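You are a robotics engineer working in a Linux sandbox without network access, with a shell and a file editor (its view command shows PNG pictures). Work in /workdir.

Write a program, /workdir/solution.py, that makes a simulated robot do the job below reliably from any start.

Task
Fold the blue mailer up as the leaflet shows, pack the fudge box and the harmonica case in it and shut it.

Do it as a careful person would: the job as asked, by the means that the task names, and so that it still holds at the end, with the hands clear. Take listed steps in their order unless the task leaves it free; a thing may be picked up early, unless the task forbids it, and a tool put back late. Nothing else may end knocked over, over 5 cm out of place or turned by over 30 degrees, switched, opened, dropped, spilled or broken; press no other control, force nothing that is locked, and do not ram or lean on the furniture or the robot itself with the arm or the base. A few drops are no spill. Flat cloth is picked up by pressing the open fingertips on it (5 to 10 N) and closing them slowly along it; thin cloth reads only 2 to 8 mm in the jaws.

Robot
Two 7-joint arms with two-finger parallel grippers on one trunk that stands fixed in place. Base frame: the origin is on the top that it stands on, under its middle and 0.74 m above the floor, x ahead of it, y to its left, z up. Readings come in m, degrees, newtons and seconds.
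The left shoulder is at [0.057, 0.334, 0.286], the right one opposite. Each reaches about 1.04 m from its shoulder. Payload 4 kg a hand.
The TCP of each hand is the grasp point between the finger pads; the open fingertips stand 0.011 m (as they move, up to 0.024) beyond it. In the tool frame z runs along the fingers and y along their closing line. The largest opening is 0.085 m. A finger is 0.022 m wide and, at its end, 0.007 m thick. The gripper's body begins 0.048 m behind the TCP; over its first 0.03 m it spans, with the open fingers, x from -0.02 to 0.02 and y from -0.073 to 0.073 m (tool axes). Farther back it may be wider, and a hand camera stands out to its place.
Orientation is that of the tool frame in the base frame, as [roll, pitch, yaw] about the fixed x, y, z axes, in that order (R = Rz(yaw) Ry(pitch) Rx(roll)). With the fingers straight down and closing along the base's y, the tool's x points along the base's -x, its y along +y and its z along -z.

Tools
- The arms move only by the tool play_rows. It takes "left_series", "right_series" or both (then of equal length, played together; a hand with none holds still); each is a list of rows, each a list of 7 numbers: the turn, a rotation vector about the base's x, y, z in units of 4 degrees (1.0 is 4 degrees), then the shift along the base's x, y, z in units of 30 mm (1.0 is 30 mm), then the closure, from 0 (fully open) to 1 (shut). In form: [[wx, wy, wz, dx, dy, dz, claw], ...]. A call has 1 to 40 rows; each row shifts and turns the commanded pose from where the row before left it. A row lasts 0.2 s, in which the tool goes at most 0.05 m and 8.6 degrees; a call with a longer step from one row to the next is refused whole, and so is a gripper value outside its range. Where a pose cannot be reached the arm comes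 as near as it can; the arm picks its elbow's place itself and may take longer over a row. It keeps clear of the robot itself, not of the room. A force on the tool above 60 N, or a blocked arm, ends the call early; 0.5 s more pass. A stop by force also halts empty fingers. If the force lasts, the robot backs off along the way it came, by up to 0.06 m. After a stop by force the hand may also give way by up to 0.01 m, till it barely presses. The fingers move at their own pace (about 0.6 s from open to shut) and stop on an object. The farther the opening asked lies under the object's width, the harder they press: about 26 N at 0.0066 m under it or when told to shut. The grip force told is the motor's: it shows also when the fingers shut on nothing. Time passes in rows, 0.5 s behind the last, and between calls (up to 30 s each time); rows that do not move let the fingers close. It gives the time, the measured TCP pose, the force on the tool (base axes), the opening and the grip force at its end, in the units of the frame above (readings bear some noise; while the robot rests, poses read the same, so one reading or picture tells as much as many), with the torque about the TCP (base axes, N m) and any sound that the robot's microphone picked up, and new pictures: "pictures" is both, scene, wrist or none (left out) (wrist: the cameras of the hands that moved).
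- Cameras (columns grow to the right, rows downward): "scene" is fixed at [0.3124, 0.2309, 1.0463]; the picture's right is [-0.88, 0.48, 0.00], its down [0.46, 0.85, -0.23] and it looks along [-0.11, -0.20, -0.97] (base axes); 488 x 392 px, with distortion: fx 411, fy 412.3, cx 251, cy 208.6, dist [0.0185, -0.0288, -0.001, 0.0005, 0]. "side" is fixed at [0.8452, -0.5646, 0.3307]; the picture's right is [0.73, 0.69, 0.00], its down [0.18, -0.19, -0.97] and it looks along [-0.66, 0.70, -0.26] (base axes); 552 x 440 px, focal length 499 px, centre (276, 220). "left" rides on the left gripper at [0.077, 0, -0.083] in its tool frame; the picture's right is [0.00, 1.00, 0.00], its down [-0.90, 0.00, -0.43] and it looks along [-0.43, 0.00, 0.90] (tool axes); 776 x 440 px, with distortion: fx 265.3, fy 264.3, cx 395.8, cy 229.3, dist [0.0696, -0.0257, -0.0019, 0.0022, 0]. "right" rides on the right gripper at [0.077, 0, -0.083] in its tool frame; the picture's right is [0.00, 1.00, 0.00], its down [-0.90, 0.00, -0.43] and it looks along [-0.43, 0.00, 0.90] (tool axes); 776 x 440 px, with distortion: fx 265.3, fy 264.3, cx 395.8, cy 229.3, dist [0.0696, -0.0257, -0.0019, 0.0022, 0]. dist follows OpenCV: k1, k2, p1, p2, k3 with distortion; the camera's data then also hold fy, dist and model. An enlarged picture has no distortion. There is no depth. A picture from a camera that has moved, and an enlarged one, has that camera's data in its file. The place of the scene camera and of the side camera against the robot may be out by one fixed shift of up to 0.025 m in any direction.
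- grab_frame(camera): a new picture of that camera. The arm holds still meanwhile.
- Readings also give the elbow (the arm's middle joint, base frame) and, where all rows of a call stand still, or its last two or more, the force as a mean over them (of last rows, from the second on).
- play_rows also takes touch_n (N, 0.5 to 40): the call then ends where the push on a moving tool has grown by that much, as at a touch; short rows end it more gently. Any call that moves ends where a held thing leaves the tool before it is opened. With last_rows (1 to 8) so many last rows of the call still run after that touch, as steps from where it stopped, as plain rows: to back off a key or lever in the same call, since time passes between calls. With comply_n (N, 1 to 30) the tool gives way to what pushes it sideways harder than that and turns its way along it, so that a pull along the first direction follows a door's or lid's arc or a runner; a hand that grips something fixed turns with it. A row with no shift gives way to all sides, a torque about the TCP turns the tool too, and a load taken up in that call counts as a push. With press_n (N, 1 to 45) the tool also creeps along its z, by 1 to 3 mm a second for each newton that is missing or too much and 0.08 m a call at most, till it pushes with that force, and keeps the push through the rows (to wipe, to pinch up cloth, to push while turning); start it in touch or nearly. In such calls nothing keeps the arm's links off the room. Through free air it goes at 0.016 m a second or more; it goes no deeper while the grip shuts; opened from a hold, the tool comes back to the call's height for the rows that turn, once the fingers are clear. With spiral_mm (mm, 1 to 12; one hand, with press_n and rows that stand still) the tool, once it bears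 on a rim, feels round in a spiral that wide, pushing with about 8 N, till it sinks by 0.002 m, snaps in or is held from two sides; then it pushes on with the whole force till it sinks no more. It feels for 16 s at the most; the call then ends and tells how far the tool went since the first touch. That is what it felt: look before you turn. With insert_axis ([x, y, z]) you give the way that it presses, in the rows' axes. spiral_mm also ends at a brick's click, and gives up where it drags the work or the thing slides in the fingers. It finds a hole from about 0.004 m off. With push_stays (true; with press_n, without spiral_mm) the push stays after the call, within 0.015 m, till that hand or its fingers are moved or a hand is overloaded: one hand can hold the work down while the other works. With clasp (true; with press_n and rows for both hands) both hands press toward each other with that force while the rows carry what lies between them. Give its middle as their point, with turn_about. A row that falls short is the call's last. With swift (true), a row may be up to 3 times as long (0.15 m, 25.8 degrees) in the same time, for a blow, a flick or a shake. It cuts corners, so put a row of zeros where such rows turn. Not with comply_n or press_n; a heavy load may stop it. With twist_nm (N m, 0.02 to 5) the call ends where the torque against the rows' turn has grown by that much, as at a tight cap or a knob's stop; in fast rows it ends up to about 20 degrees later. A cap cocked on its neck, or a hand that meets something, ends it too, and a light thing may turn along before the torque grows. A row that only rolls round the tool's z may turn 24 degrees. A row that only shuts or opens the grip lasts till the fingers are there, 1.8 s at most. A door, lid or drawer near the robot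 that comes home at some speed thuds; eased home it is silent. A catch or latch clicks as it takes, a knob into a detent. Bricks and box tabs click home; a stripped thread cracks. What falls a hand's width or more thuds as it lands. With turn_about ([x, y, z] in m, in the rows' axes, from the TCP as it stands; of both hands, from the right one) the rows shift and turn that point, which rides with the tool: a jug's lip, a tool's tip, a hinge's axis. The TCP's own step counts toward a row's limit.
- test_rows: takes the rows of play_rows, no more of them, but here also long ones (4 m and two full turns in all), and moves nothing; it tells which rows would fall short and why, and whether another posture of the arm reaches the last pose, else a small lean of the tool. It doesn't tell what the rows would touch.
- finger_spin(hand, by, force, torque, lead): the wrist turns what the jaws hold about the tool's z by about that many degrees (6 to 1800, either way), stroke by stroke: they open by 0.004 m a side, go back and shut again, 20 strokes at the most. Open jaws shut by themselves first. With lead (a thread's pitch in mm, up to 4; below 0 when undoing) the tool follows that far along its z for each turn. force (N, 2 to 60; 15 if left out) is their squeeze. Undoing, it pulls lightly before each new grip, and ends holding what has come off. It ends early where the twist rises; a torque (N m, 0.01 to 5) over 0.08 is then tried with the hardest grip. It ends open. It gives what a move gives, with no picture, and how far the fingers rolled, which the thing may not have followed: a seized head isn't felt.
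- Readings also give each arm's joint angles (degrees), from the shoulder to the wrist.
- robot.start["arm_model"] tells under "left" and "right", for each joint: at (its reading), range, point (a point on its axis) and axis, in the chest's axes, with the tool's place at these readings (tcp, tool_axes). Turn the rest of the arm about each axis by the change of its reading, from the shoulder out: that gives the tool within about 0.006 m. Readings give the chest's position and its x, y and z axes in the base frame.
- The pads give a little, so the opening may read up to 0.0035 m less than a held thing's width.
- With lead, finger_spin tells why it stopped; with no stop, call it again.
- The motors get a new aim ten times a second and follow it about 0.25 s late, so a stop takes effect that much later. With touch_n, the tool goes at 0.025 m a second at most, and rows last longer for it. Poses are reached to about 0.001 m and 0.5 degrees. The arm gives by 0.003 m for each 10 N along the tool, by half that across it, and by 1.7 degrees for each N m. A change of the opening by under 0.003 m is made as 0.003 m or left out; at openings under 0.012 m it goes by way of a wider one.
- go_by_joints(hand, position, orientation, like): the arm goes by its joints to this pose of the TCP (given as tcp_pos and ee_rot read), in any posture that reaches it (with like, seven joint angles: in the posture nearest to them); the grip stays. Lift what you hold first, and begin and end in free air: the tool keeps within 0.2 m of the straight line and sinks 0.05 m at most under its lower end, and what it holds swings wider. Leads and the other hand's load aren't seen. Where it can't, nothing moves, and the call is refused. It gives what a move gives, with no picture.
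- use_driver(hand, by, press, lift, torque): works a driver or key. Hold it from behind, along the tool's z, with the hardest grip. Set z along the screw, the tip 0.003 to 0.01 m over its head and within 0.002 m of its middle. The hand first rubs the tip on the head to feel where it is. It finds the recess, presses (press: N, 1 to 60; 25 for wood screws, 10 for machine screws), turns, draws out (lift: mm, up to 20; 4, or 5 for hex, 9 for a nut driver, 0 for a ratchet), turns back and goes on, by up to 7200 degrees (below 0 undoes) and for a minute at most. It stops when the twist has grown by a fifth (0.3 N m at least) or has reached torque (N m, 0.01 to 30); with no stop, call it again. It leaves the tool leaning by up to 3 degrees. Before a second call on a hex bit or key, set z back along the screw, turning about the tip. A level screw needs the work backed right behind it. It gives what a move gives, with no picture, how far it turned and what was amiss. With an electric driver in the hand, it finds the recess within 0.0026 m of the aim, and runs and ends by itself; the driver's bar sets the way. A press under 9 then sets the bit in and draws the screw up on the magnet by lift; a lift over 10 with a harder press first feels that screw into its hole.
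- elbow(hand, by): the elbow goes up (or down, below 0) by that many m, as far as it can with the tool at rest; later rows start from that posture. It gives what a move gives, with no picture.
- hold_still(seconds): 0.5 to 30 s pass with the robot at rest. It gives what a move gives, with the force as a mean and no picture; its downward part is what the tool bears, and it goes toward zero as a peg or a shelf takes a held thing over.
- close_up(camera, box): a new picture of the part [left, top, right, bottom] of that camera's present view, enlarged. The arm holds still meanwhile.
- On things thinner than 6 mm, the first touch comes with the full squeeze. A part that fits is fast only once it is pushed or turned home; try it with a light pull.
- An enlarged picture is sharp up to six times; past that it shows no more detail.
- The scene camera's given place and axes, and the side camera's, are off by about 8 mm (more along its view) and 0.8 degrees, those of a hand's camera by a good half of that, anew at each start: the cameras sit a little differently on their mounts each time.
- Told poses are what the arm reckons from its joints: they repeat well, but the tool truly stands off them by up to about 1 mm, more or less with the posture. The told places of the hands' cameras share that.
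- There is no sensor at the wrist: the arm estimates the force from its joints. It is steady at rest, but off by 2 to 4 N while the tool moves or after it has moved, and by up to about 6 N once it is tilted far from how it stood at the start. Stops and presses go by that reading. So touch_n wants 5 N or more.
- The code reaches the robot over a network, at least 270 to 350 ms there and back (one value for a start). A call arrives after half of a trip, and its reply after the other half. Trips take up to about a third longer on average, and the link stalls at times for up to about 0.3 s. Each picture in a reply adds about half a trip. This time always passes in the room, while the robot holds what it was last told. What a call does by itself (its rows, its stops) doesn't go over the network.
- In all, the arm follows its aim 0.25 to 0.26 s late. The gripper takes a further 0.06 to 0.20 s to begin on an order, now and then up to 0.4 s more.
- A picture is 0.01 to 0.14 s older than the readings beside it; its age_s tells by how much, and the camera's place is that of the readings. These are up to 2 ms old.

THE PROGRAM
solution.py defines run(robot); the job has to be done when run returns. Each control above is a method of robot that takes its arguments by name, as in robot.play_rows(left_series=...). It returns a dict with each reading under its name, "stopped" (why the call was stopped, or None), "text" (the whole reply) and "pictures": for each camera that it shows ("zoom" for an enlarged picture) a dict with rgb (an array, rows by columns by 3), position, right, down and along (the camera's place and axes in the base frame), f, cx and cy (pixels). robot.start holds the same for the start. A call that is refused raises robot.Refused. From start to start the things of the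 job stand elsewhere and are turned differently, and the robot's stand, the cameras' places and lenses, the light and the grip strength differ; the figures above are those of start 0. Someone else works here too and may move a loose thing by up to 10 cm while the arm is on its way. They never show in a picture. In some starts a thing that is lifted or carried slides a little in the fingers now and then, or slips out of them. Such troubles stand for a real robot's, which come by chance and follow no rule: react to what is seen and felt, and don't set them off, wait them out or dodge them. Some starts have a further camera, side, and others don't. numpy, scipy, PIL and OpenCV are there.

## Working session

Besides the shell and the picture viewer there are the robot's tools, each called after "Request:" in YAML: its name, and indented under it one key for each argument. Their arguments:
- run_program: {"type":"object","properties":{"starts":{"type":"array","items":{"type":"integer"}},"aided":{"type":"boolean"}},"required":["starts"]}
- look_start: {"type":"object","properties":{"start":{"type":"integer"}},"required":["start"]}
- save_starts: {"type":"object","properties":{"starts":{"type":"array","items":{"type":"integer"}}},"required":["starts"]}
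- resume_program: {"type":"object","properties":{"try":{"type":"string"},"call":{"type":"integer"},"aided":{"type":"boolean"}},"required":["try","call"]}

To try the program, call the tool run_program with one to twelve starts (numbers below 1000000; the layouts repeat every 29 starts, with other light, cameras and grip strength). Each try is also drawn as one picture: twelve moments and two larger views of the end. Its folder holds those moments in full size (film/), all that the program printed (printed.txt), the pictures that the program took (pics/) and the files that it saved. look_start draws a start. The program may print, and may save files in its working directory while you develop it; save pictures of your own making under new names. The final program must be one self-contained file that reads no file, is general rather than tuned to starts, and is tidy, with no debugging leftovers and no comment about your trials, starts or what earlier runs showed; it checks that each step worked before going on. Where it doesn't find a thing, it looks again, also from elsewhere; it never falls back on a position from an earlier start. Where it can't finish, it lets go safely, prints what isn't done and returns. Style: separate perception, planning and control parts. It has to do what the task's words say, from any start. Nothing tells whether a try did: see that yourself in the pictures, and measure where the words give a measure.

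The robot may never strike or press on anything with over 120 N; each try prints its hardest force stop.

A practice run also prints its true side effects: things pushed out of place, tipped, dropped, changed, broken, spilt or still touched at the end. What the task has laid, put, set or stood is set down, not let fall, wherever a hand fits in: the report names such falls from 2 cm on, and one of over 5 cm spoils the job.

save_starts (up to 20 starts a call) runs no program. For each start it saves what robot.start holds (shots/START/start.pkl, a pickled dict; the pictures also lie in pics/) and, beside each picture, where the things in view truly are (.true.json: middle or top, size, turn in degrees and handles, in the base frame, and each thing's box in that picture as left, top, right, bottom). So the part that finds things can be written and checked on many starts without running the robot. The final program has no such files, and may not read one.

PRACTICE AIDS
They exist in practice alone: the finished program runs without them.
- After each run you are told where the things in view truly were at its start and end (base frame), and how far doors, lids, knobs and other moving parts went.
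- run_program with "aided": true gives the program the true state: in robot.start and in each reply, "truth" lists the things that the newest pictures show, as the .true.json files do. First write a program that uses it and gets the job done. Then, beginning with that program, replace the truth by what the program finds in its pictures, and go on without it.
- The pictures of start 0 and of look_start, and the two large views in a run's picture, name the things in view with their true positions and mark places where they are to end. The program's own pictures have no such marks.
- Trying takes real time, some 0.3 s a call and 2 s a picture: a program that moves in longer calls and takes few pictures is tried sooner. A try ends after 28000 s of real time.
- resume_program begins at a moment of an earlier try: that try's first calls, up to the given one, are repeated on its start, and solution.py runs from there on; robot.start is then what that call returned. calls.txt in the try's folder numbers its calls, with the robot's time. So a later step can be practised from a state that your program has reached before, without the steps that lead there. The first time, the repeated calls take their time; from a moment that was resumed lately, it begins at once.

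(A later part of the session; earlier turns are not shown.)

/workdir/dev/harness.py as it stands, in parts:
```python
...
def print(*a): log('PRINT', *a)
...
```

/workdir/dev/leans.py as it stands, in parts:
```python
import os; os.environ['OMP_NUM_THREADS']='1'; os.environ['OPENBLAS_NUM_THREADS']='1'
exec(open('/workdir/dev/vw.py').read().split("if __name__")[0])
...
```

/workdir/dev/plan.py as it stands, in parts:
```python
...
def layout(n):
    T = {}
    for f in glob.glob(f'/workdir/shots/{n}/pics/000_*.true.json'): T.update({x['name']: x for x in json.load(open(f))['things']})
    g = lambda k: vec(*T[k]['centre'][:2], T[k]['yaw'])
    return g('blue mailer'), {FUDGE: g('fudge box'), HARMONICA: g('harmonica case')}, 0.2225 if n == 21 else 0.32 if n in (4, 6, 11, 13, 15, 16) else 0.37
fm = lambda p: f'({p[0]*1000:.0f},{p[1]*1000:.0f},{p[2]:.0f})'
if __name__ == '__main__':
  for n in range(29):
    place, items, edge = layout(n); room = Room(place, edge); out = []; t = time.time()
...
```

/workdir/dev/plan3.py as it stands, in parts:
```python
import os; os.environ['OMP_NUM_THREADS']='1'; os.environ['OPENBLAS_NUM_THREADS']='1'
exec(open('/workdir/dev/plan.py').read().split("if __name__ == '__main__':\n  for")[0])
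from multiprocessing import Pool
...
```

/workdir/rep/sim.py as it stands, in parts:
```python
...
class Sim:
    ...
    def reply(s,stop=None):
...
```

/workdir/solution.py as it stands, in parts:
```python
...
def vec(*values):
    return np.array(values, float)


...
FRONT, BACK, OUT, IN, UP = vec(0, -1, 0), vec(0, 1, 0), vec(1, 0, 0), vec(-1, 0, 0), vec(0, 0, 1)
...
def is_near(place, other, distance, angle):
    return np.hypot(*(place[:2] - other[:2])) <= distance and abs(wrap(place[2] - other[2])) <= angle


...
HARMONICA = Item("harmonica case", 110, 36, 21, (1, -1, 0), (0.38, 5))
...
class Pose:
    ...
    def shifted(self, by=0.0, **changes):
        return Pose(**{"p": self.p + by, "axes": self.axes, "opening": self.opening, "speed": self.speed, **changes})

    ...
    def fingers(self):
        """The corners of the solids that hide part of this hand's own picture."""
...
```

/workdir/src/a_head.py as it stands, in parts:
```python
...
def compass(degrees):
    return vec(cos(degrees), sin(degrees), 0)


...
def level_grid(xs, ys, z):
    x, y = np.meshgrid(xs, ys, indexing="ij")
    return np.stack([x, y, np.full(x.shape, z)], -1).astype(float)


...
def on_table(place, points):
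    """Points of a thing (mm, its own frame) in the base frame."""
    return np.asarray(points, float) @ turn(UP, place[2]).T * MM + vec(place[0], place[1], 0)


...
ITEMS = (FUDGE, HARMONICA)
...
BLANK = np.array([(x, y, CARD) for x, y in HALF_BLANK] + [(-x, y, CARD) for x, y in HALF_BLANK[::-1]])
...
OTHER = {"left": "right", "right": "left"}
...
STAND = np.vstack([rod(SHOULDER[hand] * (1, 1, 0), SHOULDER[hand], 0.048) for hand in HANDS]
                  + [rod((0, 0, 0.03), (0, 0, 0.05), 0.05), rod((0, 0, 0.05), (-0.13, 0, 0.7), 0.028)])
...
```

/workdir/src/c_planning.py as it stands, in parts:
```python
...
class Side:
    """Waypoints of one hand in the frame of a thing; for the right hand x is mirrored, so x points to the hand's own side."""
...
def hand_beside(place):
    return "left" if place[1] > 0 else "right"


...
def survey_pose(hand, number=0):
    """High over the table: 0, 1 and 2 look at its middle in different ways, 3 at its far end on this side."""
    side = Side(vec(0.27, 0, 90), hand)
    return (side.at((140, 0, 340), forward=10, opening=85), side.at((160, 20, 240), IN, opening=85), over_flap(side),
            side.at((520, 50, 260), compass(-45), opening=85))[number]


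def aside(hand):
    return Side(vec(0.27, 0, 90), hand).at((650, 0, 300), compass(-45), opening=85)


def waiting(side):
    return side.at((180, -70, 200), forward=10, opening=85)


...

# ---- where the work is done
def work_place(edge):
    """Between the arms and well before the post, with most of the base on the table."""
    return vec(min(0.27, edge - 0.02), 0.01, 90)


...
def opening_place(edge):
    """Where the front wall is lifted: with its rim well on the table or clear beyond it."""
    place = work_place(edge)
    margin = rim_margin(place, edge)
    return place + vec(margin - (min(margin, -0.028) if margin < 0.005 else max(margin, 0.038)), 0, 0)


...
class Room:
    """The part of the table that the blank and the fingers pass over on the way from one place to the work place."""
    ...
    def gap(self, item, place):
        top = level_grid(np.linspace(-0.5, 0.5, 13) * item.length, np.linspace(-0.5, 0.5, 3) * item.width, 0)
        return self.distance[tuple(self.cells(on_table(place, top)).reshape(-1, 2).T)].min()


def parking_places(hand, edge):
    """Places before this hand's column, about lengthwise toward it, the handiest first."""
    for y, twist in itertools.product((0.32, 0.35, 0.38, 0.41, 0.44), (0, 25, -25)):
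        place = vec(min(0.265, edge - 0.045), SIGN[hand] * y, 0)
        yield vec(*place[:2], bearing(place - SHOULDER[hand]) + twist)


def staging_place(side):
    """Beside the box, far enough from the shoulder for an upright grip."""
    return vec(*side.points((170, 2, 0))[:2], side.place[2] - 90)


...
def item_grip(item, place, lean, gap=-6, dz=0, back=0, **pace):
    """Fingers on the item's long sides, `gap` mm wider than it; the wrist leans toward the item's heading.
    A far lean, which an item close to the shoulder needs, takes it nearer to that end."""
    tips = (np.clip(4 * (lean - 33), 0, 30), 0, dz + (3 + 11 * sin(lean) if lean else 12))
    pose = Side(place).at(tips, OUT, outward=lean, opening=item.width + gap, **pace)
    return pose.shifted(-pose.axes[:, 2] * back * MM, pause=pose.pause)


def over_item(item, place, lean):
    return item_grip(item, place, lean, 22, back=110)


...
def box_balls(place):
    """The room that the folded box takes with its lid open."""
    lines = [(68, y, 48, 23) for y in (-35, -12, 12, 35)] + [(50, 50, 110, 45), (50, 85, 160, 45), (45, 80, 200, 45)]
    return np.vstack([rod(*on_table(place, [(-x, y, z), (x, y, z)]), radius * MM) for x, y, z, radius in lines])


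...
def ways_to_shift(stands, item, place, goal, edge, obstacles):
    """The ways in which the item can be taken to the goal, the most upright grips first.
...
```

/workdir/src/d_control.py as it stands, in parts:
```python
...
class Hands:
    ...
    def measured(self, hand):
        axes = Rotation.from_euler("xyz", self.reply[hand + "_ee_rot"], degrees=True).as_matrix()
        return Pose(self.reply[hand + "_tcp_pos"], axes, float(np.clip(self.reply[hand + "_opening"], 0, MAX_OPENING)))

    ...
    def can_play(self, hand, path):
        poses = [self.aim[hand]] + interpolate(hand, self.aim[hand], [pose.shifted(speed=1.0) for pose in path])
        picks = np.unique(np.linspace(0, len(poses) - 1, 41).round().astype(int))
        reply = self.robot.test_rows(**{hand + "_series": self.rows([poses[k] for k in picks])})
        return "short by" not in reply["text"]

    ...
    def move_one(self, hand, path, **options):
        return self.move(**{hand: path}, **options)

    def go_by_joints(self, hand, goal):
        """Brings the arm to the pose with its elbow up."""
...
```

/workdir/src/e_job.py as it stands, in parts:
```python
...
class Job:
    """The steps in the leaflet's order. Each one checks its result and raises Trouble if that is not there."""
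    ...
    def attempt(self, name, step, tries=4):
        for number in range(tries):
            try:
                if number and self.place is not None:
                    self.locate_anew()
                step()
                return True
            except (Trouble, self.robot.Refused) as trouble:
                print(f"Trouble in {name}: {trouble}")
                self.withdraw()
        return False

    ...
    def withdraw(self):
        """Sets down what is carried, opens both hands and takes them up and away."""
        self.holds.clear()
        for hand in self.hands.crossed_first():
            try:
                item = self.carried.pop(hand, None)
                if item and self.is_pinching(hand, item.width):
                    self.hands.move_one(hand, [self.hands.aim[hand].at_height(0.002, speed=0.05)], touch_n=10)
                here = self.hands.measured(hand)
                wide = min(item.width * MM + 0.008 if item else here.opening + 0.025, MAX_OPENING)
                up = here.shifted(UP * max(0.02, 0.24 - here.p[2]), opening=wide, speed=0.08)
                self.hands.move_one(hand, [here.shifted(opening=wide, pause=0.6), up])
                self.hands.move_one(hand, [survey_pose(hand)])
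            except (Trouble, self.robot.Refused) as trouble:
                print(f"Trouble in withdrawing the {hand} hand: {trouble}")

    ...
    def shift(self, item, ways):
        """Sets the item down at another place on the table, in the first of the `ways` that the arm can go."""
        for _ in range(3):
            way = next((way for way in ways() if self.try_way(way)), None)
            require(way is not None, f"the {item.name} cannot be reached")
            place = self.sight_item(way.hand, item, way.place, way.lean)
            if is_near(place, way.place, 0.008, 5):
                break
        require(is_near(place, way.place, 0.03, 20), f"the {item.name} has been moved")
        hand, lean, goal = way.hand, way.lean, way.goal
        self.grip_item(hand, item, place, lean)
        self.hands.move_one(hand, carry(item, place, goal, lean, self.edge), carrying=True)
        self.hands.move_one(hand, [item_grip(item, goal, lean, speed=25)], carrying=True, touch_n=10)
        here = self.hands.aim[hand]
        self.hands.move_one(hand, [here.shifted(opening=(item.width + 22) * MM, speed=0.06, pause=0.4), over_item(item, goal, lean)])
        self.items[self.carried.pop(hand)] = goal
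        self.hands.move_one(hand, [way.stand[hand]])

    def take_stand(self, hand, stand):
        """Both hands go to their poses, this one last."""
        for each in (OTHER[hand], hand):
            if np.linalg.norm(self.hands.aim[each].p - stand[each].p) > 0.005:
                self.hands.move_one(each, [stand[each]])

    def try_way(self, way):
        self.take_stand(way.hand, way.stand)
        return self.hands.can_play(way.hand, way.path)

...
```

```bash
cd /workdir && cat > dev/plan4.py <<'E'
"""for each layout: can the items be fetched after a shove of 6 to 10 cm?"""
import os; os.environ['OMP_NUM_THREADS']='1'; os.environ['OPENBLAS_NUM_THREADS']='1'
exec(open('/workdir/dev/plan.py').read().split("if __name__ == '__main__':\n  for")[0])
from multiprocessing import Pool
def pts_of(item,p): return on_table(p, level_grid(np.linspace(-.5, .5, 13) * item.length, np.linspace(-.5, .5, 5) * item.width, 0)).reshape(-1, 3)[:, :2]
def stage(item,p,edge):
    hand = hand_beside(p); box = work_place(edge)
    st = {hand: {hand: waiting(Side(box, hand)), OTHER[hand]: aside(OTHER[hand])}}
    return next(ways_to_shift(st, item, p, staging_place(Side(box, hand)), edge, np.vstack([STAND, box_balls(box)])), None)
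def park(item,p,edge,room):
    hand = hand_beside(p)
    goals = [g for g in parking_places(hand, edge) if room.gap(item, g) > 0.015][:3]
    stands = {e: {e: survey_pose(e), OTHER[e]: aside(OTHER[e])} for e in (hand, OTHER[hand])}
    return next((w for g in goals for w in ways_to_shift(stands, item, p, g, edge, STAND)), None)
def one(a):
    n,item=a; place, items, edge = layout(n); p=items[item]; room=Room(place,edge); w=stage(item,p,edge)
    early=room.gap(item,p)<.008; parked=early or w is None or w.lean>30
    blank=place if early else opening_place(edge); s=''; bad=[]
    for ang in range(0,360,45):
        q=p+0.08*compass(ang); P=pts_of(item,q)
        poly=on_table(blank,BLANK)[:,:2].astype(np.float32)
        if cdist(P,[(0.057,.334),(0.057,-.334),(0,0)]).min()<.058 or P[:,0].max()>edge or P[:,1].max()>.55 or (parked and max(cv2.pointPolygonTest(poly,tuple(map(float,x)),False) for x in P)>0): s+=' '; continue
        w=stage(item,q,edge)
        if not parked: ok=w is not None
        else: ok=(w is not None and w.lean<=30 and Room(blank,edge).gap(item,q)>=.008) or park(item,q,edge,Room(blank,edge)) is not None
        s+='.' if ok else '#'
        if not ok: bad.append(fm(q)+('s' if w else ''))
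    return f"{n:2d} {item.name[0]} {'P' if parked else '-'} [{s}] "+' '.join(bad)
if __name__=='__main__':
    with Pool(2) as P: R=P.map(one,[(n,i) for n in range(29) for i in ITEMS],1)
    print('\n'.join(r for r in R if '#' in r)); t=''.join(r[r.index('['):r.index(']')] for r in R); print(t.count('.'),t.count('#'),sum(' P ' in r for r in R))
E
time timeout 570 python3 dev/plan4.py
```

```text
11 f P [   #....] (-45,-79,157)
14 h - [....##..] (149,325,113) (172,268,113)
15 h P [.  .## .] (-72,172,94) (-49,115,94)
18 f P [.. #..#.] (-17,-94,-2) (40,-231,-2)
19 f P [. .###  ] (-53,-155,74) (-76,-212,74) (-53,-269,74)
21 h P [.. .#.  ] (-76,445,-157)
28 h P [.. .# ..] (85,432,134)
304 12 29
real	0m17.964s
user	0m33.211s
sys	0m0.145s
```

```bash
cd /workdir && python3 - <<'E'
p='src/c_planning.py'; s=open(p).read()
s=s.replace('''# ---- where the work is done
''','''def ways_out(here):
    """Where a hand may go first when it gives up its work: straight up, or back along its fingers."""
    return here.shifted(UP * max(0.02, 0.24 - here.p[2]), speed=0.08), here.shifted(-0.11 * here.axes[:, 2], speed=0.08)


# ---- where the work is done
''',1)
open(p,'w').write(s)
p='src/d_control.py'; s=open(p).read()
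s=s.rstrip('\n')+'''

    def escape(self, hand, exits, goal):
        """Goes to the goal by the first of the exits that leads there; failing that, on from one of them by the joints."""
        for first in exits:
            if self.can_play(hand, [first, goal]):
                self.move_one(hand, [first, goal])
                return
        self.move_one(hand, [first for first in exits if self.can_play(hand, [first])][:1])
        self.go_by_joints(hand, goal)
'''
open(p,'w').write(s)
p='src/e_job.py'; s=open(p).read()
old=s[s.index("                up = here.shifted(UP * max(0.02"):s.index("            except (Trouble, self.robot.Refused) as trouble:\n                print(f\"Trouble in withdrawing")]
s=s.replace(old,'''                self.hands.move_one(hand, [here.shifted(opening=wide, pause=0.6)])
                self.hands.escape(hand, ways_out(self.hands.aim[hand]), survey_pose(hand))
''')
s=s.replace('''            if is_near(place, way.place, 0.008, 5):
                break
''','''            if is_near(place, way.place, 0.008, 5):
                break
            self.take_stand(way.hand, way.stand)
''')
open(p,'w').write(s)
E
cat src/[a-e]*.py > clean.py; diff old/solution_075.py clean.py
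cat > dev/x_escape.py <<'E'


def run(robot):
    job = Job(robot); H = job.hands
    can, joints = H.can_play, H.go_by_joints
    def logged(hand, path):
        r = can(hand, path); print('  ', hand[0], len(path), 'ok' if r else 'short', end=''); return r
    def logged_joints(hand, goal):
        print('   JOINTS', hand[0], end=''); joints(hand, goal)
    H.can_play, H.go_by_joints = logged, logged_joints
    job.withdraw(); print(' <- stuck pose', H.measured('left').p.round(3))
    edge = 0.2225
    for place in ((0.0, 0.45, 23), (0.06, 0.47, 60), (0.15, 0.44, 134), (0.17, 0.25, 0), (0.08, 0.22, 40), (0.17, 0.33, 90), (0.0, 0.2, 90), (0.04, -0.15, 0), (0.0, -0.21, 74)):
        place = vec(*place); hand = hand_beside(place); item = HARMONICA
        stands = {e: {e: survey_pose(e), OTHER[e]: aside(OTHER[e])} for e in (hand, OTHER[hand])}
        goal = next(parking_places(hand, edge))
        way = next((w for w in ways_to_shift(stands, item, place, goal, edge, STAND) if job.try_way(w)), None)
        if way is None:
            print(' no way', place); continue
        print(' |', end='')
        H.move_one(way.hand, [over_item(item, way.place, way.lean), item_grip(item, way.place, way.lean, 22, dz=26)])
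        job.withdraw(); print(' <-', place, way.hand, way.lean, [np.round(H.reply[h + '_joint angles']).astype(int).tolist() for h in (way.hand,)])
    H.can_play, H.go_by_joints = can, joints
    job.run()
E
cat clean.py dev/x_escape.py > solution.py; python3 -m py_compile solution.py
```

```text
561a562,566
> def ways_out(here):
>     """Where a hand may go first when it gives up its work: straight up, or back along its fingers."""
>     return here.shifted(UP * max(0.02, 0.24 - here.p[2]), speed=0.08), here.shifted(-0.11 * here.axes[:, 2], speed=0.08)
> 
> 
1074a1080,1088
>     def escape(self, hand, exits, goal):
>         """Goes to the goal by the first of the exits that leads there; failing that, on from one of them by the joints."""
>         for first in exits:
>             if self.can_play(hand, [first, goal]):
>                 self.move_one(hand, [first, goal])
>                 return
>         self.move_one(hand, [first for first in exits if self.can_play(hand, [first])][:1])
>         self.go_by_joints(hand, goal)
> 
1155,1157c1169,1170
<                 up = here.shifted(UP * max(0.02, 0.24 - here.p[2]), opening=wide, speed=0.08)
<                 self.hands.move_one(hand, [here.shifted(opening=wide, pause=0.6), up])
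<                 self.hands.move_one(hand, [survey_pose(hand)])
---
>                 self.hands.move_one(hand, [here.shifted(opening=wide, pause=0.6)])
>                 self.hands.escape(hand, ways_out(self.hands.aim[hand]), survey_pose(hand))
1332a1346
>             self.take_stand(way.hand, way.stand)
```

Request:
resume_program:
  try: "075_start340"
  call: 44
  aided: true

```text
start 340: the program ran to its end; ended at 1010 s after 281 calls; force stops 0; side effects: none; picture: runs/076_start340/film.png
truly, at the start (base frame, m): blue mailer middle [0.109, 0.151, 0.002], turned 88.0 degrees; fudge box middle [0.102, -0.195, 0.011], turned 158.0 degrees; blue mailer inside top [0.105, 0.151, 0.003], turned 88.0 degrees; harmonica case middle [0.004, 0.445, 0.011], turned -157.0 degrees; blue mailer left front ear middle [0.191, 0.039, 0.002], turned to -0.0 degrees (shut 90.0, open 0.0); blue mailer front wall middle [0.195, 0.148, 0.002], turned to 0.0 degrees (shut 90.0, open 0.0); blue mailer left outer wall middle [0.105, 0.03, 0.002], turned to -0.0 degrees (shut 90.0, open 0.0); blue mailer left wall top middle [0.104, -0.006, 0.002], turned to 0.0 degrees (shut 90.0, open 0.0); blue mailer left inner wall middle [0.103, -0.041, 0.002], turned to 0.0 degrees (shut 90.0, open 0.0); blue mailer right front ear middle [0.197, 0.257, 0.002], turned to -0.0 degrees (shut 90.0, open 0.0); blue mailer right inner wall middle [0.114, 0.343, 0.002], turned to 0.0 degrees (shut 90.0, open 0.0)
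truly, at the end (base frame, m): blue mailer middle [0.162, 0.008, 0.002], turned 93.0 degrees; fudge box middle [0.165, 0.01, 0.014], turned -89.0 degrees; blue mailer inside top [0.158, 0.007, 0.003], turned 93.0 degrees; harmonica case middle [0.162, 0.005, 0.035], turned 93.0 degrees; blue mailer left wall top middle [0.166, -0.078, 0.067], turned to 90.2 degrees (shut 90.0, open 0.0); blue mailer right wall top middle [0.158, 0.093, 0.067], turned to 90.1 degrees (shut 90.0, open 0.0); blue mailer right front ear middle [0.189, 0.094, 0.033], turned to 89.5 degrees (shut 90.0, open 0.0); blue mailer left front ear middle [0.196, -0.076, 0.033], turned to 89.5 degrees (shut 90.0, open 0.0); blue mailer right outer wall middle [0.158, 0.096, 0.034], turned to 89.6 degrees (shut 90.0, open 0.0); blue mailer left outer wall middle [0.166, -0.081, 0.034], turned to 89.6 degrees (shut 90.0, open 0.0); blue mailer left lid wing middle [0.164, -0.065, 0.041], turned to 99.8 degrees (shut 90.0, open 0.0); blue mailer right lid wing middle [0.158, 0.08, 0.041], turned to 99.7 degrees (shut 90.0, open 0.0); blue mailer right inner wall middle [0.159, 0.089, 0.035], turned to 89.3 degrees (shut 90.0, open 0.0); blue mailer left inner wall middle [0.166, -0.074, 0.035], turned to 89.1 degrees (shut 90.0, open 0.0); blue mailer left back ear middle [0.136, -0.079, 0.032], turned to 89.5 degrees (shut 90.0, open 0.0); blue mailer lid middle [0.162, 0.008, 0.065], turned to 90.9 degrees (shut 90.0, open 0.0)
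truly, parts that move: blue mailer left front ear turns from 90 (shut) to 0 (open) degrees: -0 at the start, -17.9 to 119.9 on the way, 89.5 at the end; blue mailer front wall turns from 90 (shut) to 0 (open) degrees: 0 at the start, -5.9 to 143.5 on the way, 89.3 at the end; blue mailer left outer wall turns from 90 (shut) to 0 (open) degrees: -0 at the start, -0 to 90.4 on the way, 89.6 at the end; blue mailer left wall top turns from 90 (shut) to 0 (open) degrees: 0 at the start, -0.5 to 93.6 on the way, 90.2 at the end; blue mailer left inner wall turns from 90 (shut) to 0 (open) degrees: 0 at the start, 0 to 139.3 on the way, 89.1 at the end; blue mailer right front ear turns from 90 (shut) to 0 (open) degrees: -0 at the start, -17.8 to 124.1 on the way, 89.5 at the end; blue mailer right inner wall turns from 90 (shut) to 0 (open) degrees: 0 at the start, 0 to 138.1 on the way, 89.3 at the end; blue mailer right outer wall turns from 90 (shut) to 0 (open) degrees: -0 at the start, -0.1 to 90.4 on the way, 89.6 at the end
   l 2 short   l 2 ok   r 2 ok <- stuck pose [0.272 0.14  0.35 ]
   l 13 ok |   l 2 short   l 2 ok   r 2 ok <- [ 0.    0.45 23.  ] left 42 [[31, 2, -4, 97, -6, 88, -35]]
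   l 13 ok |   l 2 ok   r 2 ok <- [ 0.06  0.47 60.  ] left 27 [[12, 3, -25, 97, -5, 88, -37]]
   r 13 ok |   r 2 short   r 2 ok   l 2 ok <- [  0.15   0.44 134.  ] right 21 [[22, 3, -14, 97, -5, 88, -36]]
   r 13 ok |   r 2 ok   l 2 ok <- [0.17 0.25 0.  ] right 3 [[22, 3, -14, 97, -5, 88, -36]]
 no way [ 0.08  0.22 40.  ]
   l 13 ok |   l 2 ok   r 2 ok <- [ 0.17  0.33 90.  ] left 42 [[8, 4, -29, 96, -4, 88, -37]]
 no way [ 0.   0.2 90. ]
   l 13 ok |   l 2 ok   r 2 ok <- [ 0.04 -0.15  0.  ] left 3 [[15, 3, -22, 97, -5, 88, -36]]
   r 13 ok |   r 2 ok   l 2 ok <- [ 0.   -0.21 74.  ] right 27 [[21, 3, -16, 97, -5, 88, -36]]
```

```bash
cd /workdir && cat src/[a-e]*.py > solution.py && rm clean.py && python3 -m py_compile solution.py && cp solution.py old/solution_077.py && rm -rf old/src_077 && cp -r src old/src_077 && tail -4 solution.py
```

```text
def run(robot):
    Job(robot).run()
```

Request:
run_program:
  starts: [398,400,401,402,403,404,405,406,407,408,409,410]
  aided: false

```text
start 398: the program ran to its end; ended at 733 s after 218 calls; force stops 1, the hardest at 60 N; side effects: none; picture: runs/077_start398/film.png
truly, at the start (base frame, m): blue mailer middle [0.109, 0.151, 0.002], turned 88.0 degrees; fudge box middle [0.102, -0.195, 0.011], turned 158.0 degrees; blue mailer inside top [0.105, 0.151, 0.003], turned 88.0 degrees; harmonica case middle [0.004, 0.445, 0.011], turned -157.0 degrees; blue mailer left front ear middle [0.191, 0.039, 0.002], turned to -0.0 degrees (shut 90.0, open 0.0); blue mailer front wall middle [0.195, 0.148, 0.002], turned to 0.0 degrees (shut 90.0, open 0.0); blue mailer right front ear middle [0.197, 0.257, 0.002], turned to -0.0 degrees (shut 90.0, open 0.0); blue mailer left outer wall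 middle [0.105, 0.03, 0.002], turned to -0.0 degrees (shut 90.0, open 0.0); blue mailer left wall top middle [0.104, -0.006, 0.002], turned to 0.0 degrees (shut 90.0, open 0.0); blue mailer left inner wall middle [0.103, -0.041, 0.002], turned to 0.0 degrees (shut 90.0, open 0.0); blue mailer right outer wall middle [0.112, 0.272, 0.002], turned to -0.0 degrees (shut 90.0, open 0.0)
truly, at the end (base frame, m): blue mailer middle [0.208, 0.012, 0.002], turned 88.0 degrees; fudge box middle [0.18, -0.319, 0.011], turned -173.0 degrees; blue mailer inside top [0.204, 0.012, 0.003], turned 88.0 degrees; harmonica case middle [0.181, 0.381, 0.011], turned -159.0 degrees; blue mailer tuck flap middle [0.123, 0.014, 0.198], turned to 0.9 degrees (shut 90.0, open 0.0); blue mailer right lid wing middle [0.138, 0.115, 0.117], turned to -0.5 degrees (shut 90.0, open 0.0); blue mailer left lid wing middle [0.133, -0.087, 0.117], turned to 0.0 degrees (shut 90.0, open 0.0); blue mailer lid middle [0.136, 0.014, 0.117], turned to -0.6 degrees (shut 90.0, open 0.0); blue mailer right front ear middle [0.255, 0.097, 0.04], turned to 86.1 degrees (shut 90.0, open 0.0); blue mailer left front ear middle [0.252, -0.084, 0.039], turned to 66.4 degrees (shut 90.0, open 0.0); blue mailer right inner wall middle [0.214, 0.194, 0.034], turned to 38.2 degrees (shut 90.0, open 0.0); blue mailer right back ear middle [0.176, 0.1, 0.036], turned to 85.1 degrees (shut 90.0, open 0.0); blue mailer left back ear middle [0.169, -0.078, 0.036], turned to 74.1 degrees (shut 90.0, open 0.0); blue mailer front wall middle [0.275, 0.01, 0.031], turned to 66.5 degrees (shut 90.0, open 0.0); blue mailer right wall top middle [0.213, 0.168, 0.01], turned to 0.8 degrees (shut 90.0, open 0.0); blue mailer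 right outer wall middle [0.212, 0.133, 0.006], turned to 7.1 degrees (shut 90.0, open 0.0)
truly, parts that move: blue mailer left front ear turns from 90 (shut) to 0 (open) degrees: -0 at the start, -14.8 to 119.9 on the way, 66.4 at the end; blue mailer front wall turns from 90 (shut) to 0 (open) degrees: 0 at the start, -5.9 to 142.3 on the way, 66.5 at the end; blue mailer right front ear turns from 90 (shut) to 0 (open) degrees: -0 at the start, -14.8 to 130.3 on the way, 86.1 at the end; blue mailer left outer wall turns from 90 (shut) to 0 (open) degrees: -0 at the start, -0 to 0.8 on the way, 0.2 at the end; blue mailer left wall top turns from 90 (shut) to 0 (open) degrees: 0 at the start, -0.8 to 0.5 on the way, 0.3 at the end; blue mailer left inner wall turns from 90 (shut) to 0 (open) degrees: 0 at the start, 0 to 0.8 on the way, 0.5 at the end; blue mailer right outer wall turns from 90 (shut) to 0 (open) degrees: -0 at the start, -0.1 to 20.2 on the way, 7.1 at the end; blue mailer right wall top turns from 90 (shut) to 0 (open) degrees: 0 at the start, 0 to 10.1 on the way, 0.8 at the end
Trouble in laying the blank ready: the fingers met the fudge box
Trouble in rolling in the left side wall: stopped in row 9 (left hand): the force on the tool passed its limit at 60 N (the readings are from after the stop)
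Trouble in rolling in the left side wall: the wall is not between the fingers
Trouble in rolling in the left side wall: the tabs have not clicked
Trouble in rolling in the left side wall: the wall is not between the fingers
Not done: rolling in the left side wall, rolling in the right side wall, turning in the left lid wing, turning in the right lid wing, creasing the tuck, packing the fudge box, packing the harmonica case, shutting the lid, pushing the box back from the table's edge.

start 400: the program ran to its end; ended at 845 s after 276 calls; force stops 0; side effects: none; picture: runs/077_start400/film.png
truly, at the start (base frame, m): blue mailer middle [0.239, 0.071, 0.002], turned 63.0 degrees; fudge box middle [0.18, -0.206, 0.011], turned 165.0 degrees; blue mailer inside top [0.235, 0.072, 0.003], turned 63.0 degrees; harmonica case middle [0.285, 0.414, 0.011], turned 97.0 degrees; blue mailer front wall middle [0.315, 0.031, 0.002], turned to 0.0 degrees (shut 90.0, open 0.0); blue mailer right front ear middle [0.364, 0.129, 0.002], turned to -0.0 degrees (shut 90.0, open 0.0); blue mailer left front ear middle [0.265, -0.065, 0.002], turned to -0.0 degrees (shut 90.0, open 0.0); blue mailer right inner wall middle [0.326, 0.241, 0.002], turned to 0.0 degrees (shut 90.0, open 0.0); blue mailer right wall top middle [0.31, 0.21, 0.002], turned to 0.0 degrees (shut 90.0, open 0.0); blue mailer right outer wall middle [0.294, 0.178, 0.002], turned to -0.0 degrees (shut 90.0, open 0.0); blue mailer left outer wall middle [0.183, -0.037, 0.002], turned to -0.0 degrees (shut 90.0, open 0.0); blue mailer left wall top middle [0.167, -0.069, 0.002], turned to 0.0 degrees (shut 90.0, open 0.0); blue mailer back wall middle [0.161, 0.11, 0.002],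 turned to -0.0 degrees (shut 90.0, open 0.0); blue mailer right back ear middle [0.212, 0.206, 0.002], turned to 0.0 degrees (shut 90.0, open 0.0); blue mailer left inner wall middle [0.151, -0.1, 0.002], turned to 0.0 degrees (shut 90.0, open 0.0); blue mailer left back ear middle [0.113, 0.013, 0.002], turned to 0.0 degrees (shut 90.0, open 0.0)
truly, at the end (base frame, m): blue mailer middle [0.263, 0.004, 0.002], turned 89.0 degrees; fudge box middle [0.267, 0.005, 0.014], turned -91.0 degrees; blue mailer inside top [0.259, 0.004, 0.003], turned 89.0 degrees; harmonica case middle [0.263, 0.004, 0.035], turned -92.0 degrees; blue mailer left wall top middle [0.261, -0.081, 0.067], turned to 87.9 degrees (shut 90.0, open 0.0); blue mailer right wall top middle [0.265, 0.089, 0.066], turned to 91.8 degrees (shut 90.0, open 0.0); blue mailer left front ear middle [0.292, -0.082, 0.033], turned to 89.5 degrees (shut 90.0, open 0.0); blue mailer right front ear middle [0.295, 0.088, 0.033], turned to 89.5 degrees (shut 90.0, open 0.0); blue mailer left outer wall middle [0.261, -0.084, 0.034], turned to 89.6 degrees (shut 90.0, open 0.0); blue mailer right outer wall middle [0.265, 0.093, 0.034], turned to 89.6 degrees (shut 90.0, open 0.0); blue mailer left lid wing middle [0.26, -0.069, 0.042], turned to 99.8 degrees (shut 90.0, open 0.0); blue mailer right lid wing middle [0.264, 0.077, 0.041], turned to 99.8 degrees (shut 90.0, open 0.0); blue mailer left inner wall middle [0.261, -0.077, 0.035], turned to 91.5 degrees (shut 90.0, open 0.0); blue mailer right inner wall middle [0.265, 0.085, 0.034], turned to 87.6 degrees (shut 90.0, open 0.0); blue mailer left back ear middle [0.232, -0.08, 0.032], turned to 89.5 degrees (shut 90.0, open 0.0); blue mailer right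 back ear middle [0.235, 0.09, 0.032], turned to 89.5 degrees (shut 90.0, open 0.0)
truly, parts that move: blue mailer front wall turns from 90 (shut) to 0 (open) degrees: 0 at the start, -6.8 to 143.5 on the way, 89.3 at the end; blue mailer right front ear turns from 90 (shut) to 0 (open) degrees: -0 at the start, -18 to 122.6 on the way, 89.5 at the end; blue mailer left front ear turns from 90 (shut) to 0 (open) degrees: -0 at the start, -18 to 120.2 on the way, 89.5 at the end; blue mailer right inner wall turns from 90 (shut) to 0 (open) degrees: 0 at the start, 0 to 137.9 on the way, 87.6 at the end; blue mailer right wall top turns from 90 (shut) to 0 (open) degrees: 0 at the start, 0 to 94.8 on the way, 91.8 at the end; blue mailer right outer wall turns from 90 (shut) to 0 (open) degrees: -0 at the start, -0.1 to 90.4 on the way, 89.6 at the end; blue mailer left outer wall turns from 90 (shut) to 0 (open) degrees: -0 at the start, -0 to 90.4 on the way, 89.6 at the end; blue mailer left wall top turns from 90 (shut) to 0 (open) degrees: 0 at the start, -0.5 to 91.2 on the way, 87.9 at the end
Trouble in packing the fudge box: the fudge box is not between the fingers
Trouble in packing the harmonica case: stopped in row 4 (left hand): the held thing left the tool

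start 401: the program ran to its end; ended at 729 s after 214 calls; force stops 0; side effects: none; picture: runs/077_start401/film.png
truly, at the start (base frame, m): blue mailer middle [0.218, -0.027, 0.002], turned 125.0 degrees; fudge box middle [0.258, -0.375, 0.011], turned -7.0 degrees; blue mailer inside top [0.215, -0.029, 0.003], turned 125.0 degrees; harmonica case middle [0.317, 0.238, 0.011], turned -92.0 degrees; blue mailer front wall middle [0.289, 0.022, 0.002], turned to 0.0 degrees (shut 90.0, open 0.0); blue mailer left front ear middle [0.35, -0.068, 0.002], turned to -0.0 degrees (shut 90.0, open 0.0); blue mailer right front ear middle [0.227, 0.111, 0.002], turned to -0.0 degrees (shut 90.0, open 0.0); blue mailer left inner wall middle [0.327, -0.185, 0.002], turned to 0.0 degrees (shut 90.0, open 0.0); blue mailer left wall top middle [0.307, -0.156, 0.002], turned to 0.0 degrees (shut 90.0, open 0.0); blue mailer left outer wall middle [0.287, -0.127, 0.002], turned to -0.0 degrees (shut 90.0, open 0.0); blue mailer right outer wall middle [0.15, 0.072, 0.002], turned to -0.0 degrees (shut 90.0, open 0.0); blue mailer right wall top middle [0.129, 0.102, 0.002], turned to 0.0 degrees (shut 90.0, open 0.0); blue mailer right inner wall middle [0.109, 0.131, 0.002], turned to 0.0 degrees (shut 90.0, open 0.0); blue mailer back wall middle [0.147, -0.076, 0.002], turned to -0.0 degrees (shut 90.0, open 0.0); blue mailer left back ear middle [0.21, -0.165, 0.002], turned to 0.0 degrees (shut 90.0, open 0.0); blue mailer right back ear middle [0.087, 0.014, 0.002], turned to 0.0 degrees (shut 90.0, open 0.0)
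truly, at the end (base frame, m): blue mailer middle [0.266, 0.005, 0.002], turned 88.0 degrees; fudge box middle [0.269, 0.006, 0.014], turned 88.0 degrees; blue mailer inside top [0.262, 0.005, 0.003], turned 88.0 degrees; harmonica case middle [0.265, 0.006, 0.035], turned 88.0 degrees; blue mailer left wall top middle [0.263, -0.08, 0.066], turned to 91.3 degrees (shut 90.0, open 0.0); blue mailer right wall top middle [0.269, 0.09, 0.066], turned to 91.8 degrees (shut 90.0, open 0.0); blue mailer left front ear middle [0.293, -0.081, 0.033], turned to 89.5 degrees (shut 90.0, open 0.0); blue mailer right front ear middle [0.299, 0.089, 0.033], turned to 89.5 degrees (shut 90.0, open 0.0); blue mailer left outer wall middle [0.263, -0.083, 0.034], turned to 89.6 degrees (shut 90.0, open 0.0); blue mailer right outer wall middle [0.269, 0.094, 0.034], turned to 89.6 degrees (shut 90.0, open 0.0); blue mailer left lid wing middle [0.262, -0.068, 0.041], turned to 100.1 degrees (shut 90.0, open 0.0); blue mailer left inner wall middle [0.263, -0.076, 0.034], turned to 88.0 degrees (shut 90.0, open 0.0); blue mailer right lid wing middle [0.267, 0.078, 0.041], turned to 100.0 degrees (shut 90.0, open 0.0); blue mailer right inner wall middle [0.268, 0.086, 0.034], turned to 87.5 degrees (shut 90.0, open 0.0); blue mailer left back ear middle [0.233, -0.079, 0.032], turned to 89.5 degrees (shut 90.0, open 0.0); blue mailer right back ear middle [0.239, 0.091, 0.032], turned to 89.5 degrees (shut 90.0, open 0.0)
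truly, parts that move: blue mailer front wall turns from 90 (shut) to 0 (open) degrees: 0 at the start, -7.2 to 143 on the way, 89.3 at the end; blue mailer left front ear turns from 90 (shut) to 0 (open) degrees: -0 at the start, -16.1 to 120.5 on the way, 89.5 at the end; blue mailer right front ear turns from 90 (shut) to 0 (open) degrees: -0 at the start, -16.1 to 121.4 on the way, 89.5 at the end; blue mailer left inner wall turns from 90 (shut) to 0 (open) degrees: 0 at the start, 0 to 139 on the way, 88 at the end; blue mailer left wall top turns from 90 (shut) to 0 (open) degrees: 0 at the start, -0.4 to 94.4 on the way, 91.3 at the end; blue mailer left outer wall turns from 90 (shut) to 0 (open) degrees: -0 at the start, -0.2 to 90.5 on the way, 89.6 at the end; blue mailer right outer wall turns from 90 (shut) to 0 (open) degrees: -0 at the start, -0.1 to 90.5 on the way, 89.6 at the end; blue mailer right wall top turns from 90 (shut) to 0 (open) degrees: 0 at the start, 0 to 94.9 on the way, 91.8 at the end

start 402: the program ran to its end; ended at 718 s after 201 calls; force stops 0; side effects: none; picture: runs/077_start402/film.png
truly, at the start (base frame, m): blue mailer middle [0.21, -0.049, 0.002], turned 82.0 degrees; fudge box middle [0.206, -0.41, 0.011], turned -134.0 degrees; blue mailer inside top [0.206, -0.049, 0.003], turned 82.0 degrees; harmonica case middle [0.08, 0.219, 0.011], turned 40.0 degrees; blue mailer right front ear middle [0.31, 0.046, 0.002], turned to -0.0 degrees (shut 90.0, open 0.0); blue mailer front wall middle [0.295, -0.062, 0.002], turned to 0.0 degrees (shut 90.0, open 0.0); blue mailer right wall top middle [0.233, 0.106, 0.002], turned to 0.0 degrees (shut 90.0, open 0.0); blue mailer right inner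 wall middle [0.238, 0.141, 0.002], turned to 0.0 degrees (shut 90.0, open 0.0); blue mailer right outer wall middle [0.228, 0.07, 0.002], turned to -0.0 degrees (shut 90.0, open 0.0)
truly, at the end (base frame, m): blue mailer middle [0.266, 0.006, 0.002], turned 89.0 degrees; fudge box middle [0.269, 0.006, 0.014], turned -92.0 degrees; blue mailer inside top [0.262, 0.006, 0.003], turned 89.0 degrees; harmonica case middle [0.266, 0.007, 0.035], turned -91.0 degrees; blue mailer left wall top middle [0.265, -0.079, 0.067], turned to 88.1 degrees (shut 90.0, open 0.0); blue mailer right wall top middle [0.268, 0.092, 0.066], turned to 92.4 degrees (shut 90.0, open 0.0); blue mailer left front ear middle [0.295, -0.079, 0.033], turned to 89.5 degrees (shut 90.0, open 0.0); blue mailer right front ear middle [0.298, 0.091, 0.033], turned to 89.5 degrees (shut 90.0, open 0.0); blue mailer left outer wall middle [0.264, -0.082, 0.034], turned to 89.6 degrees (shut 90.0, open 0.0); blue mailer right outer wall middle [0.268, 0.095, 0.034], turned to 89.6 degrees (shut 90.0, open 0.0); blue mailer left lid wing middle [0.263, -0.066, 0.041], turned to 100.0 degrees (shut 90.0, open 0.0); blue mailer left inner wall middle [0.265, -0.075, 0.035], turned to 91.2 degrees (shut 90.0, open 0.0); blue mailer right lid wing middle [0.266, 0.079, 0.041], turned to 99.9 degrees (shut 90.0, open 0.0); blue mailer right inner wall middle [0.268, 0.088, 0.034], turned to 87.0 degrees (shut 90.0, open 0.0); blue mailer left back ear middle [0.235, -0.078, 0.032], turned to 89.5 degrees (shut 90.0, open 0.0); blue mailer right back ear middle [0.238, 0.092, 0.032], turned to 89.5 degrees (shut 90.0, open 0.0)
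truly, parts that move: blue mailer right front ear turns from 90 (shut) to 0 (open) degrees: -0 at the start, -14.2 to 125.5 on the way, 89.5 at the end; blue mailer front wall turns from 90 (shut) to 0 (open) degrees: 0 at the start, -6.6 to 142.3 on the way, 89.2 at the end; blue mailer right wall top turns from 90 (shut) to 0 (open) degrees: 0 at the start, 0 to 94.8 on the way, 92.4 at the end; blue mailer right inner wall turns from 90 (shut) to 0 (open) degrees: 0 at the start, 0 to 138.9 on the way, 87 at the end; blue mailer right outer wall turns from 90 (shut) to 0 (open) degrees: -0 at the start, -0.1 to 90.4 on the way, 89.6 at the end; blue mailer right back ear turns from 90 (shut) to 0 (open) degrees: 0 at the start, -16.9 to 131.4 on the way, 89.5 at the end; blue mailer right lid wing turns from 90 (shut) to 0 (open) degrees: 0 at the start, 0 to 172 on the way, 99.9 at the end; blue mailer back wall turns from 90 (shut) to 0 (open) degrees: -0 at the start, -0.1 to 144 on the way, 91.1 at the end

start 403: the program ran to its end; ended at 727 s after 207 calls; force stops 0; side effects: none; picture: runs/077_start403/film.png
truly, at the start (base frame, m): blue mailer middle [0.213, -0.065, 0.002], turned 96.0 degrees; fudge box middle [0.195, -0.4, 0.011], turned 70.0 degrees; blue mailer inside top [0.209, -0.066, 0.003], turned 96.0 degrees; harmonica case middle [0.257, 0.363, 0.011], turned -174.0 degrees; blue mailer right front ear middle [0.287, 0.051, 0.002], turned to -0.0 degrees (shut 90.0, open 0.0); blue mailer left front ear middle [0.309, -0.165, 0.002], turned to -0.0 degrees (shut 90.0, open 0.0); blue mailer front wall middle [0.299, -0.057, 0.002], turned to 0.0 degrees (shut 90.0, open 0.0); blue mailer left inner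 wall middle [0.233, -0.257, 0.002], turned to 0.0 degrees (shut 90.0, open 0.0); blue mailer left wall top middle [0.229, -0.222, 0.002], turned to 0.0 degrees (shut 90.0, open 0.0); blue mailer left outer wall middle [0.225, -0.186, 0.002], turned to -0.0 degrees (shut 90.0, open 0.0); blue mailer right outer wall middle [0.201, 0.055, 0.002], turned to -0.0 degrees (shut 90.0, open 0.0); blue mailer right wall top middle [0.198, 0.091, 0.002], turned to 0.0 degrees (shut 90.0, open 0.0); blue mailer right inner wall middle [0.194, 0.126, 0.002], turned to 0.0 degrees (shut 90.0, open 0.0)
truly, at the end (base frame, m): blue mailer middle [0.262, 0.009, 0.002], turned 89.0 degrees; fudge box middle [0.264, 0.009, 0.014], turned -91.0 degrees; blue mailer inside top [0.258, 0.009, 0.003], turned 89.0 degrees; harmonica case middle [0.261, 0.009, 0.035], turned 89.0 degrees; blue mailer left wall top middle [0.26, -0.076, 0.067], turned to 86.6 degrees (shut 90.0, open 0.0); blue mailer right wall top middle [0.263, 0.094, 0.066], turned to 91.8 degrees (shut 90.0, open 0.0); blue mailer left front ear middle [0.291, -0.077, 0.033], turned to 89.5 degrees (shut 90.0, open 0.0); blue mailer right front ear middle [0.294, 0.093, 0.033], turned to 89.5 degrees (shut 90.0, open 0.0); blue mailer left outer wall middle [0.26, -0.08, 0.034], turned to 89.6 degrees (shut 90.0, open 0.0); blue mailer right outer wall middle [0.263, 0.097, 0.034], turned to 89.6 degrees (shut 90.0, open 0.0); blue mailer left inner wall middle [0.26, -0.073, 0.035], turned to 92.8 degrees (shut 90.0, open 0.0); blue mailer left lid wing middle [0.259, -0.064, 0.041], turned to 99.9 degrees (shut 90.0, open 0.0); blue mailer right lid wing middle [0.262, 0.082, 0.041], turned to 99.8 degrees (shut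 90.0, open 0.0); blue mailer right inner wall middle [0.263, 0.09, 0.034], turned to 87.6 degrees (shut 90.0, open 0.0); blue mailer left back ear middle [0.231, -0.076, 0.032], turned to 89.5 degrees (shut 90.0, open 0.0); blue mailer right back ear middle [0.234, 0.094, 0.032], turned to 89.5 degrees (shut 90.0, open 0.0)
truly, parts that move: blue mailer right front ear turns from 90 (shut) to 0 (open) degrees: -0 at the start, -17 to 118.7 on the way, 89.5 at the end; blue mailer left front ear turns from 90 (shut) to 0 (open) degrees: -0 at the start, -17 to 120.9 on the way, 89.5 at the end; blue mailer front wall turns from 90 (shut) to 0 (open) degrees: 0 at the start, -6.8 to 143.3 on the way, 89.4 at the end; blue mailer left inner wall turns from 90 (shut) to 0 (open) degrees: 0 at the start, 0 to 139.1 on the way, 92.8 at the end; blue mailer left wall top turns from 90 (shut) to 0 (open) degrees: 0 at the start, -0.5 to 89.9 on the way, 86.6 at the end; blue mailer left outer wall turns from 90 (shut) to 0 (open) degrees: -0 at the start, -0 to 90.4 on the way, 89.6 at the end; blue mailer right outer wall turns from 90 (shut) to 0 (open) degrees: -0 at the start, -0.1 to 90.4 on the way, 89.6 at the end; blue mailer right wall top turns from 90 (shut) to 0 (open) degrees: 0 at the start, 0 to 94.8 on the way, 91.8 at the end

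start 404: the program ran to its end; ended at 758 s after 229 calls; force stops 0; side effects: none; picture: runs/077_start404/film.png
truly, at the start (base frame, m): blue mailer middle [0.239, 0.013, 0.002], turned 128.0 degrees; fudge box middle [0.271, -0.32, 0.011], turned 84.0 degrees; blue mailer inside top [0.235, 0.01, 0.003], turned 128.0 degrees; harmonica case middle [0.277, 0.397, 0.011], turned 91.0 degrees; blue mailer left inner wall middle [0.356, -0.14, 0.002], turned to 0.0 degrees (shut 90.0, open 0.0); blue mailer left wall top middle [0.334, -0.112, 0.002], turned to 0.0 degrees (shut 90.0, open 0.0); blue mailer left front ear middle [0.372, -0.022, 0.002], turned to -0.0 degrees (shut 90.0, open 0.0); blue mailer left outer wall middle [0.312, -0.083, 0.002], turned to -0.0 degrees (shut 90.0, open 0.0); blue mailer left back ear middle [0.237, -0.125, 0.002], turned to 0.0 degrees (shut 90.0, open 0.0); blue mailer front wall middle [0.307, 0.065, 0.002], turned to 0.0 degrees (shut 90.0, open 0.0); blue mailer right front ear middle [0.24, 0.151, 0.002], turned to -0.0 degrees (shut 90.0, open 0.0); blue mailer left lid wing middle [0.164, -0.172, 0.002], turned to 0.0 degrees (shut 90.0, open 0.0); blue mailer back wall middle [0.17, -0.04, 0.002], turned to -0.0 degrees (shut 90.0, open 0.0); blue mailer right outer wall middle [0.165, 0.109, 0.002], turned to -0.0 degrees (shut 90.0, open 0.0); blue mailer right wall top middle [0.143, 0.137, 0.002], turned to 0.0 degrees (shut 90.0, open 0.0); blue mailer lid middle [0.103, -0.092, 0.002], turned to -0.0 degrees (shut 90.0, open 0.0)
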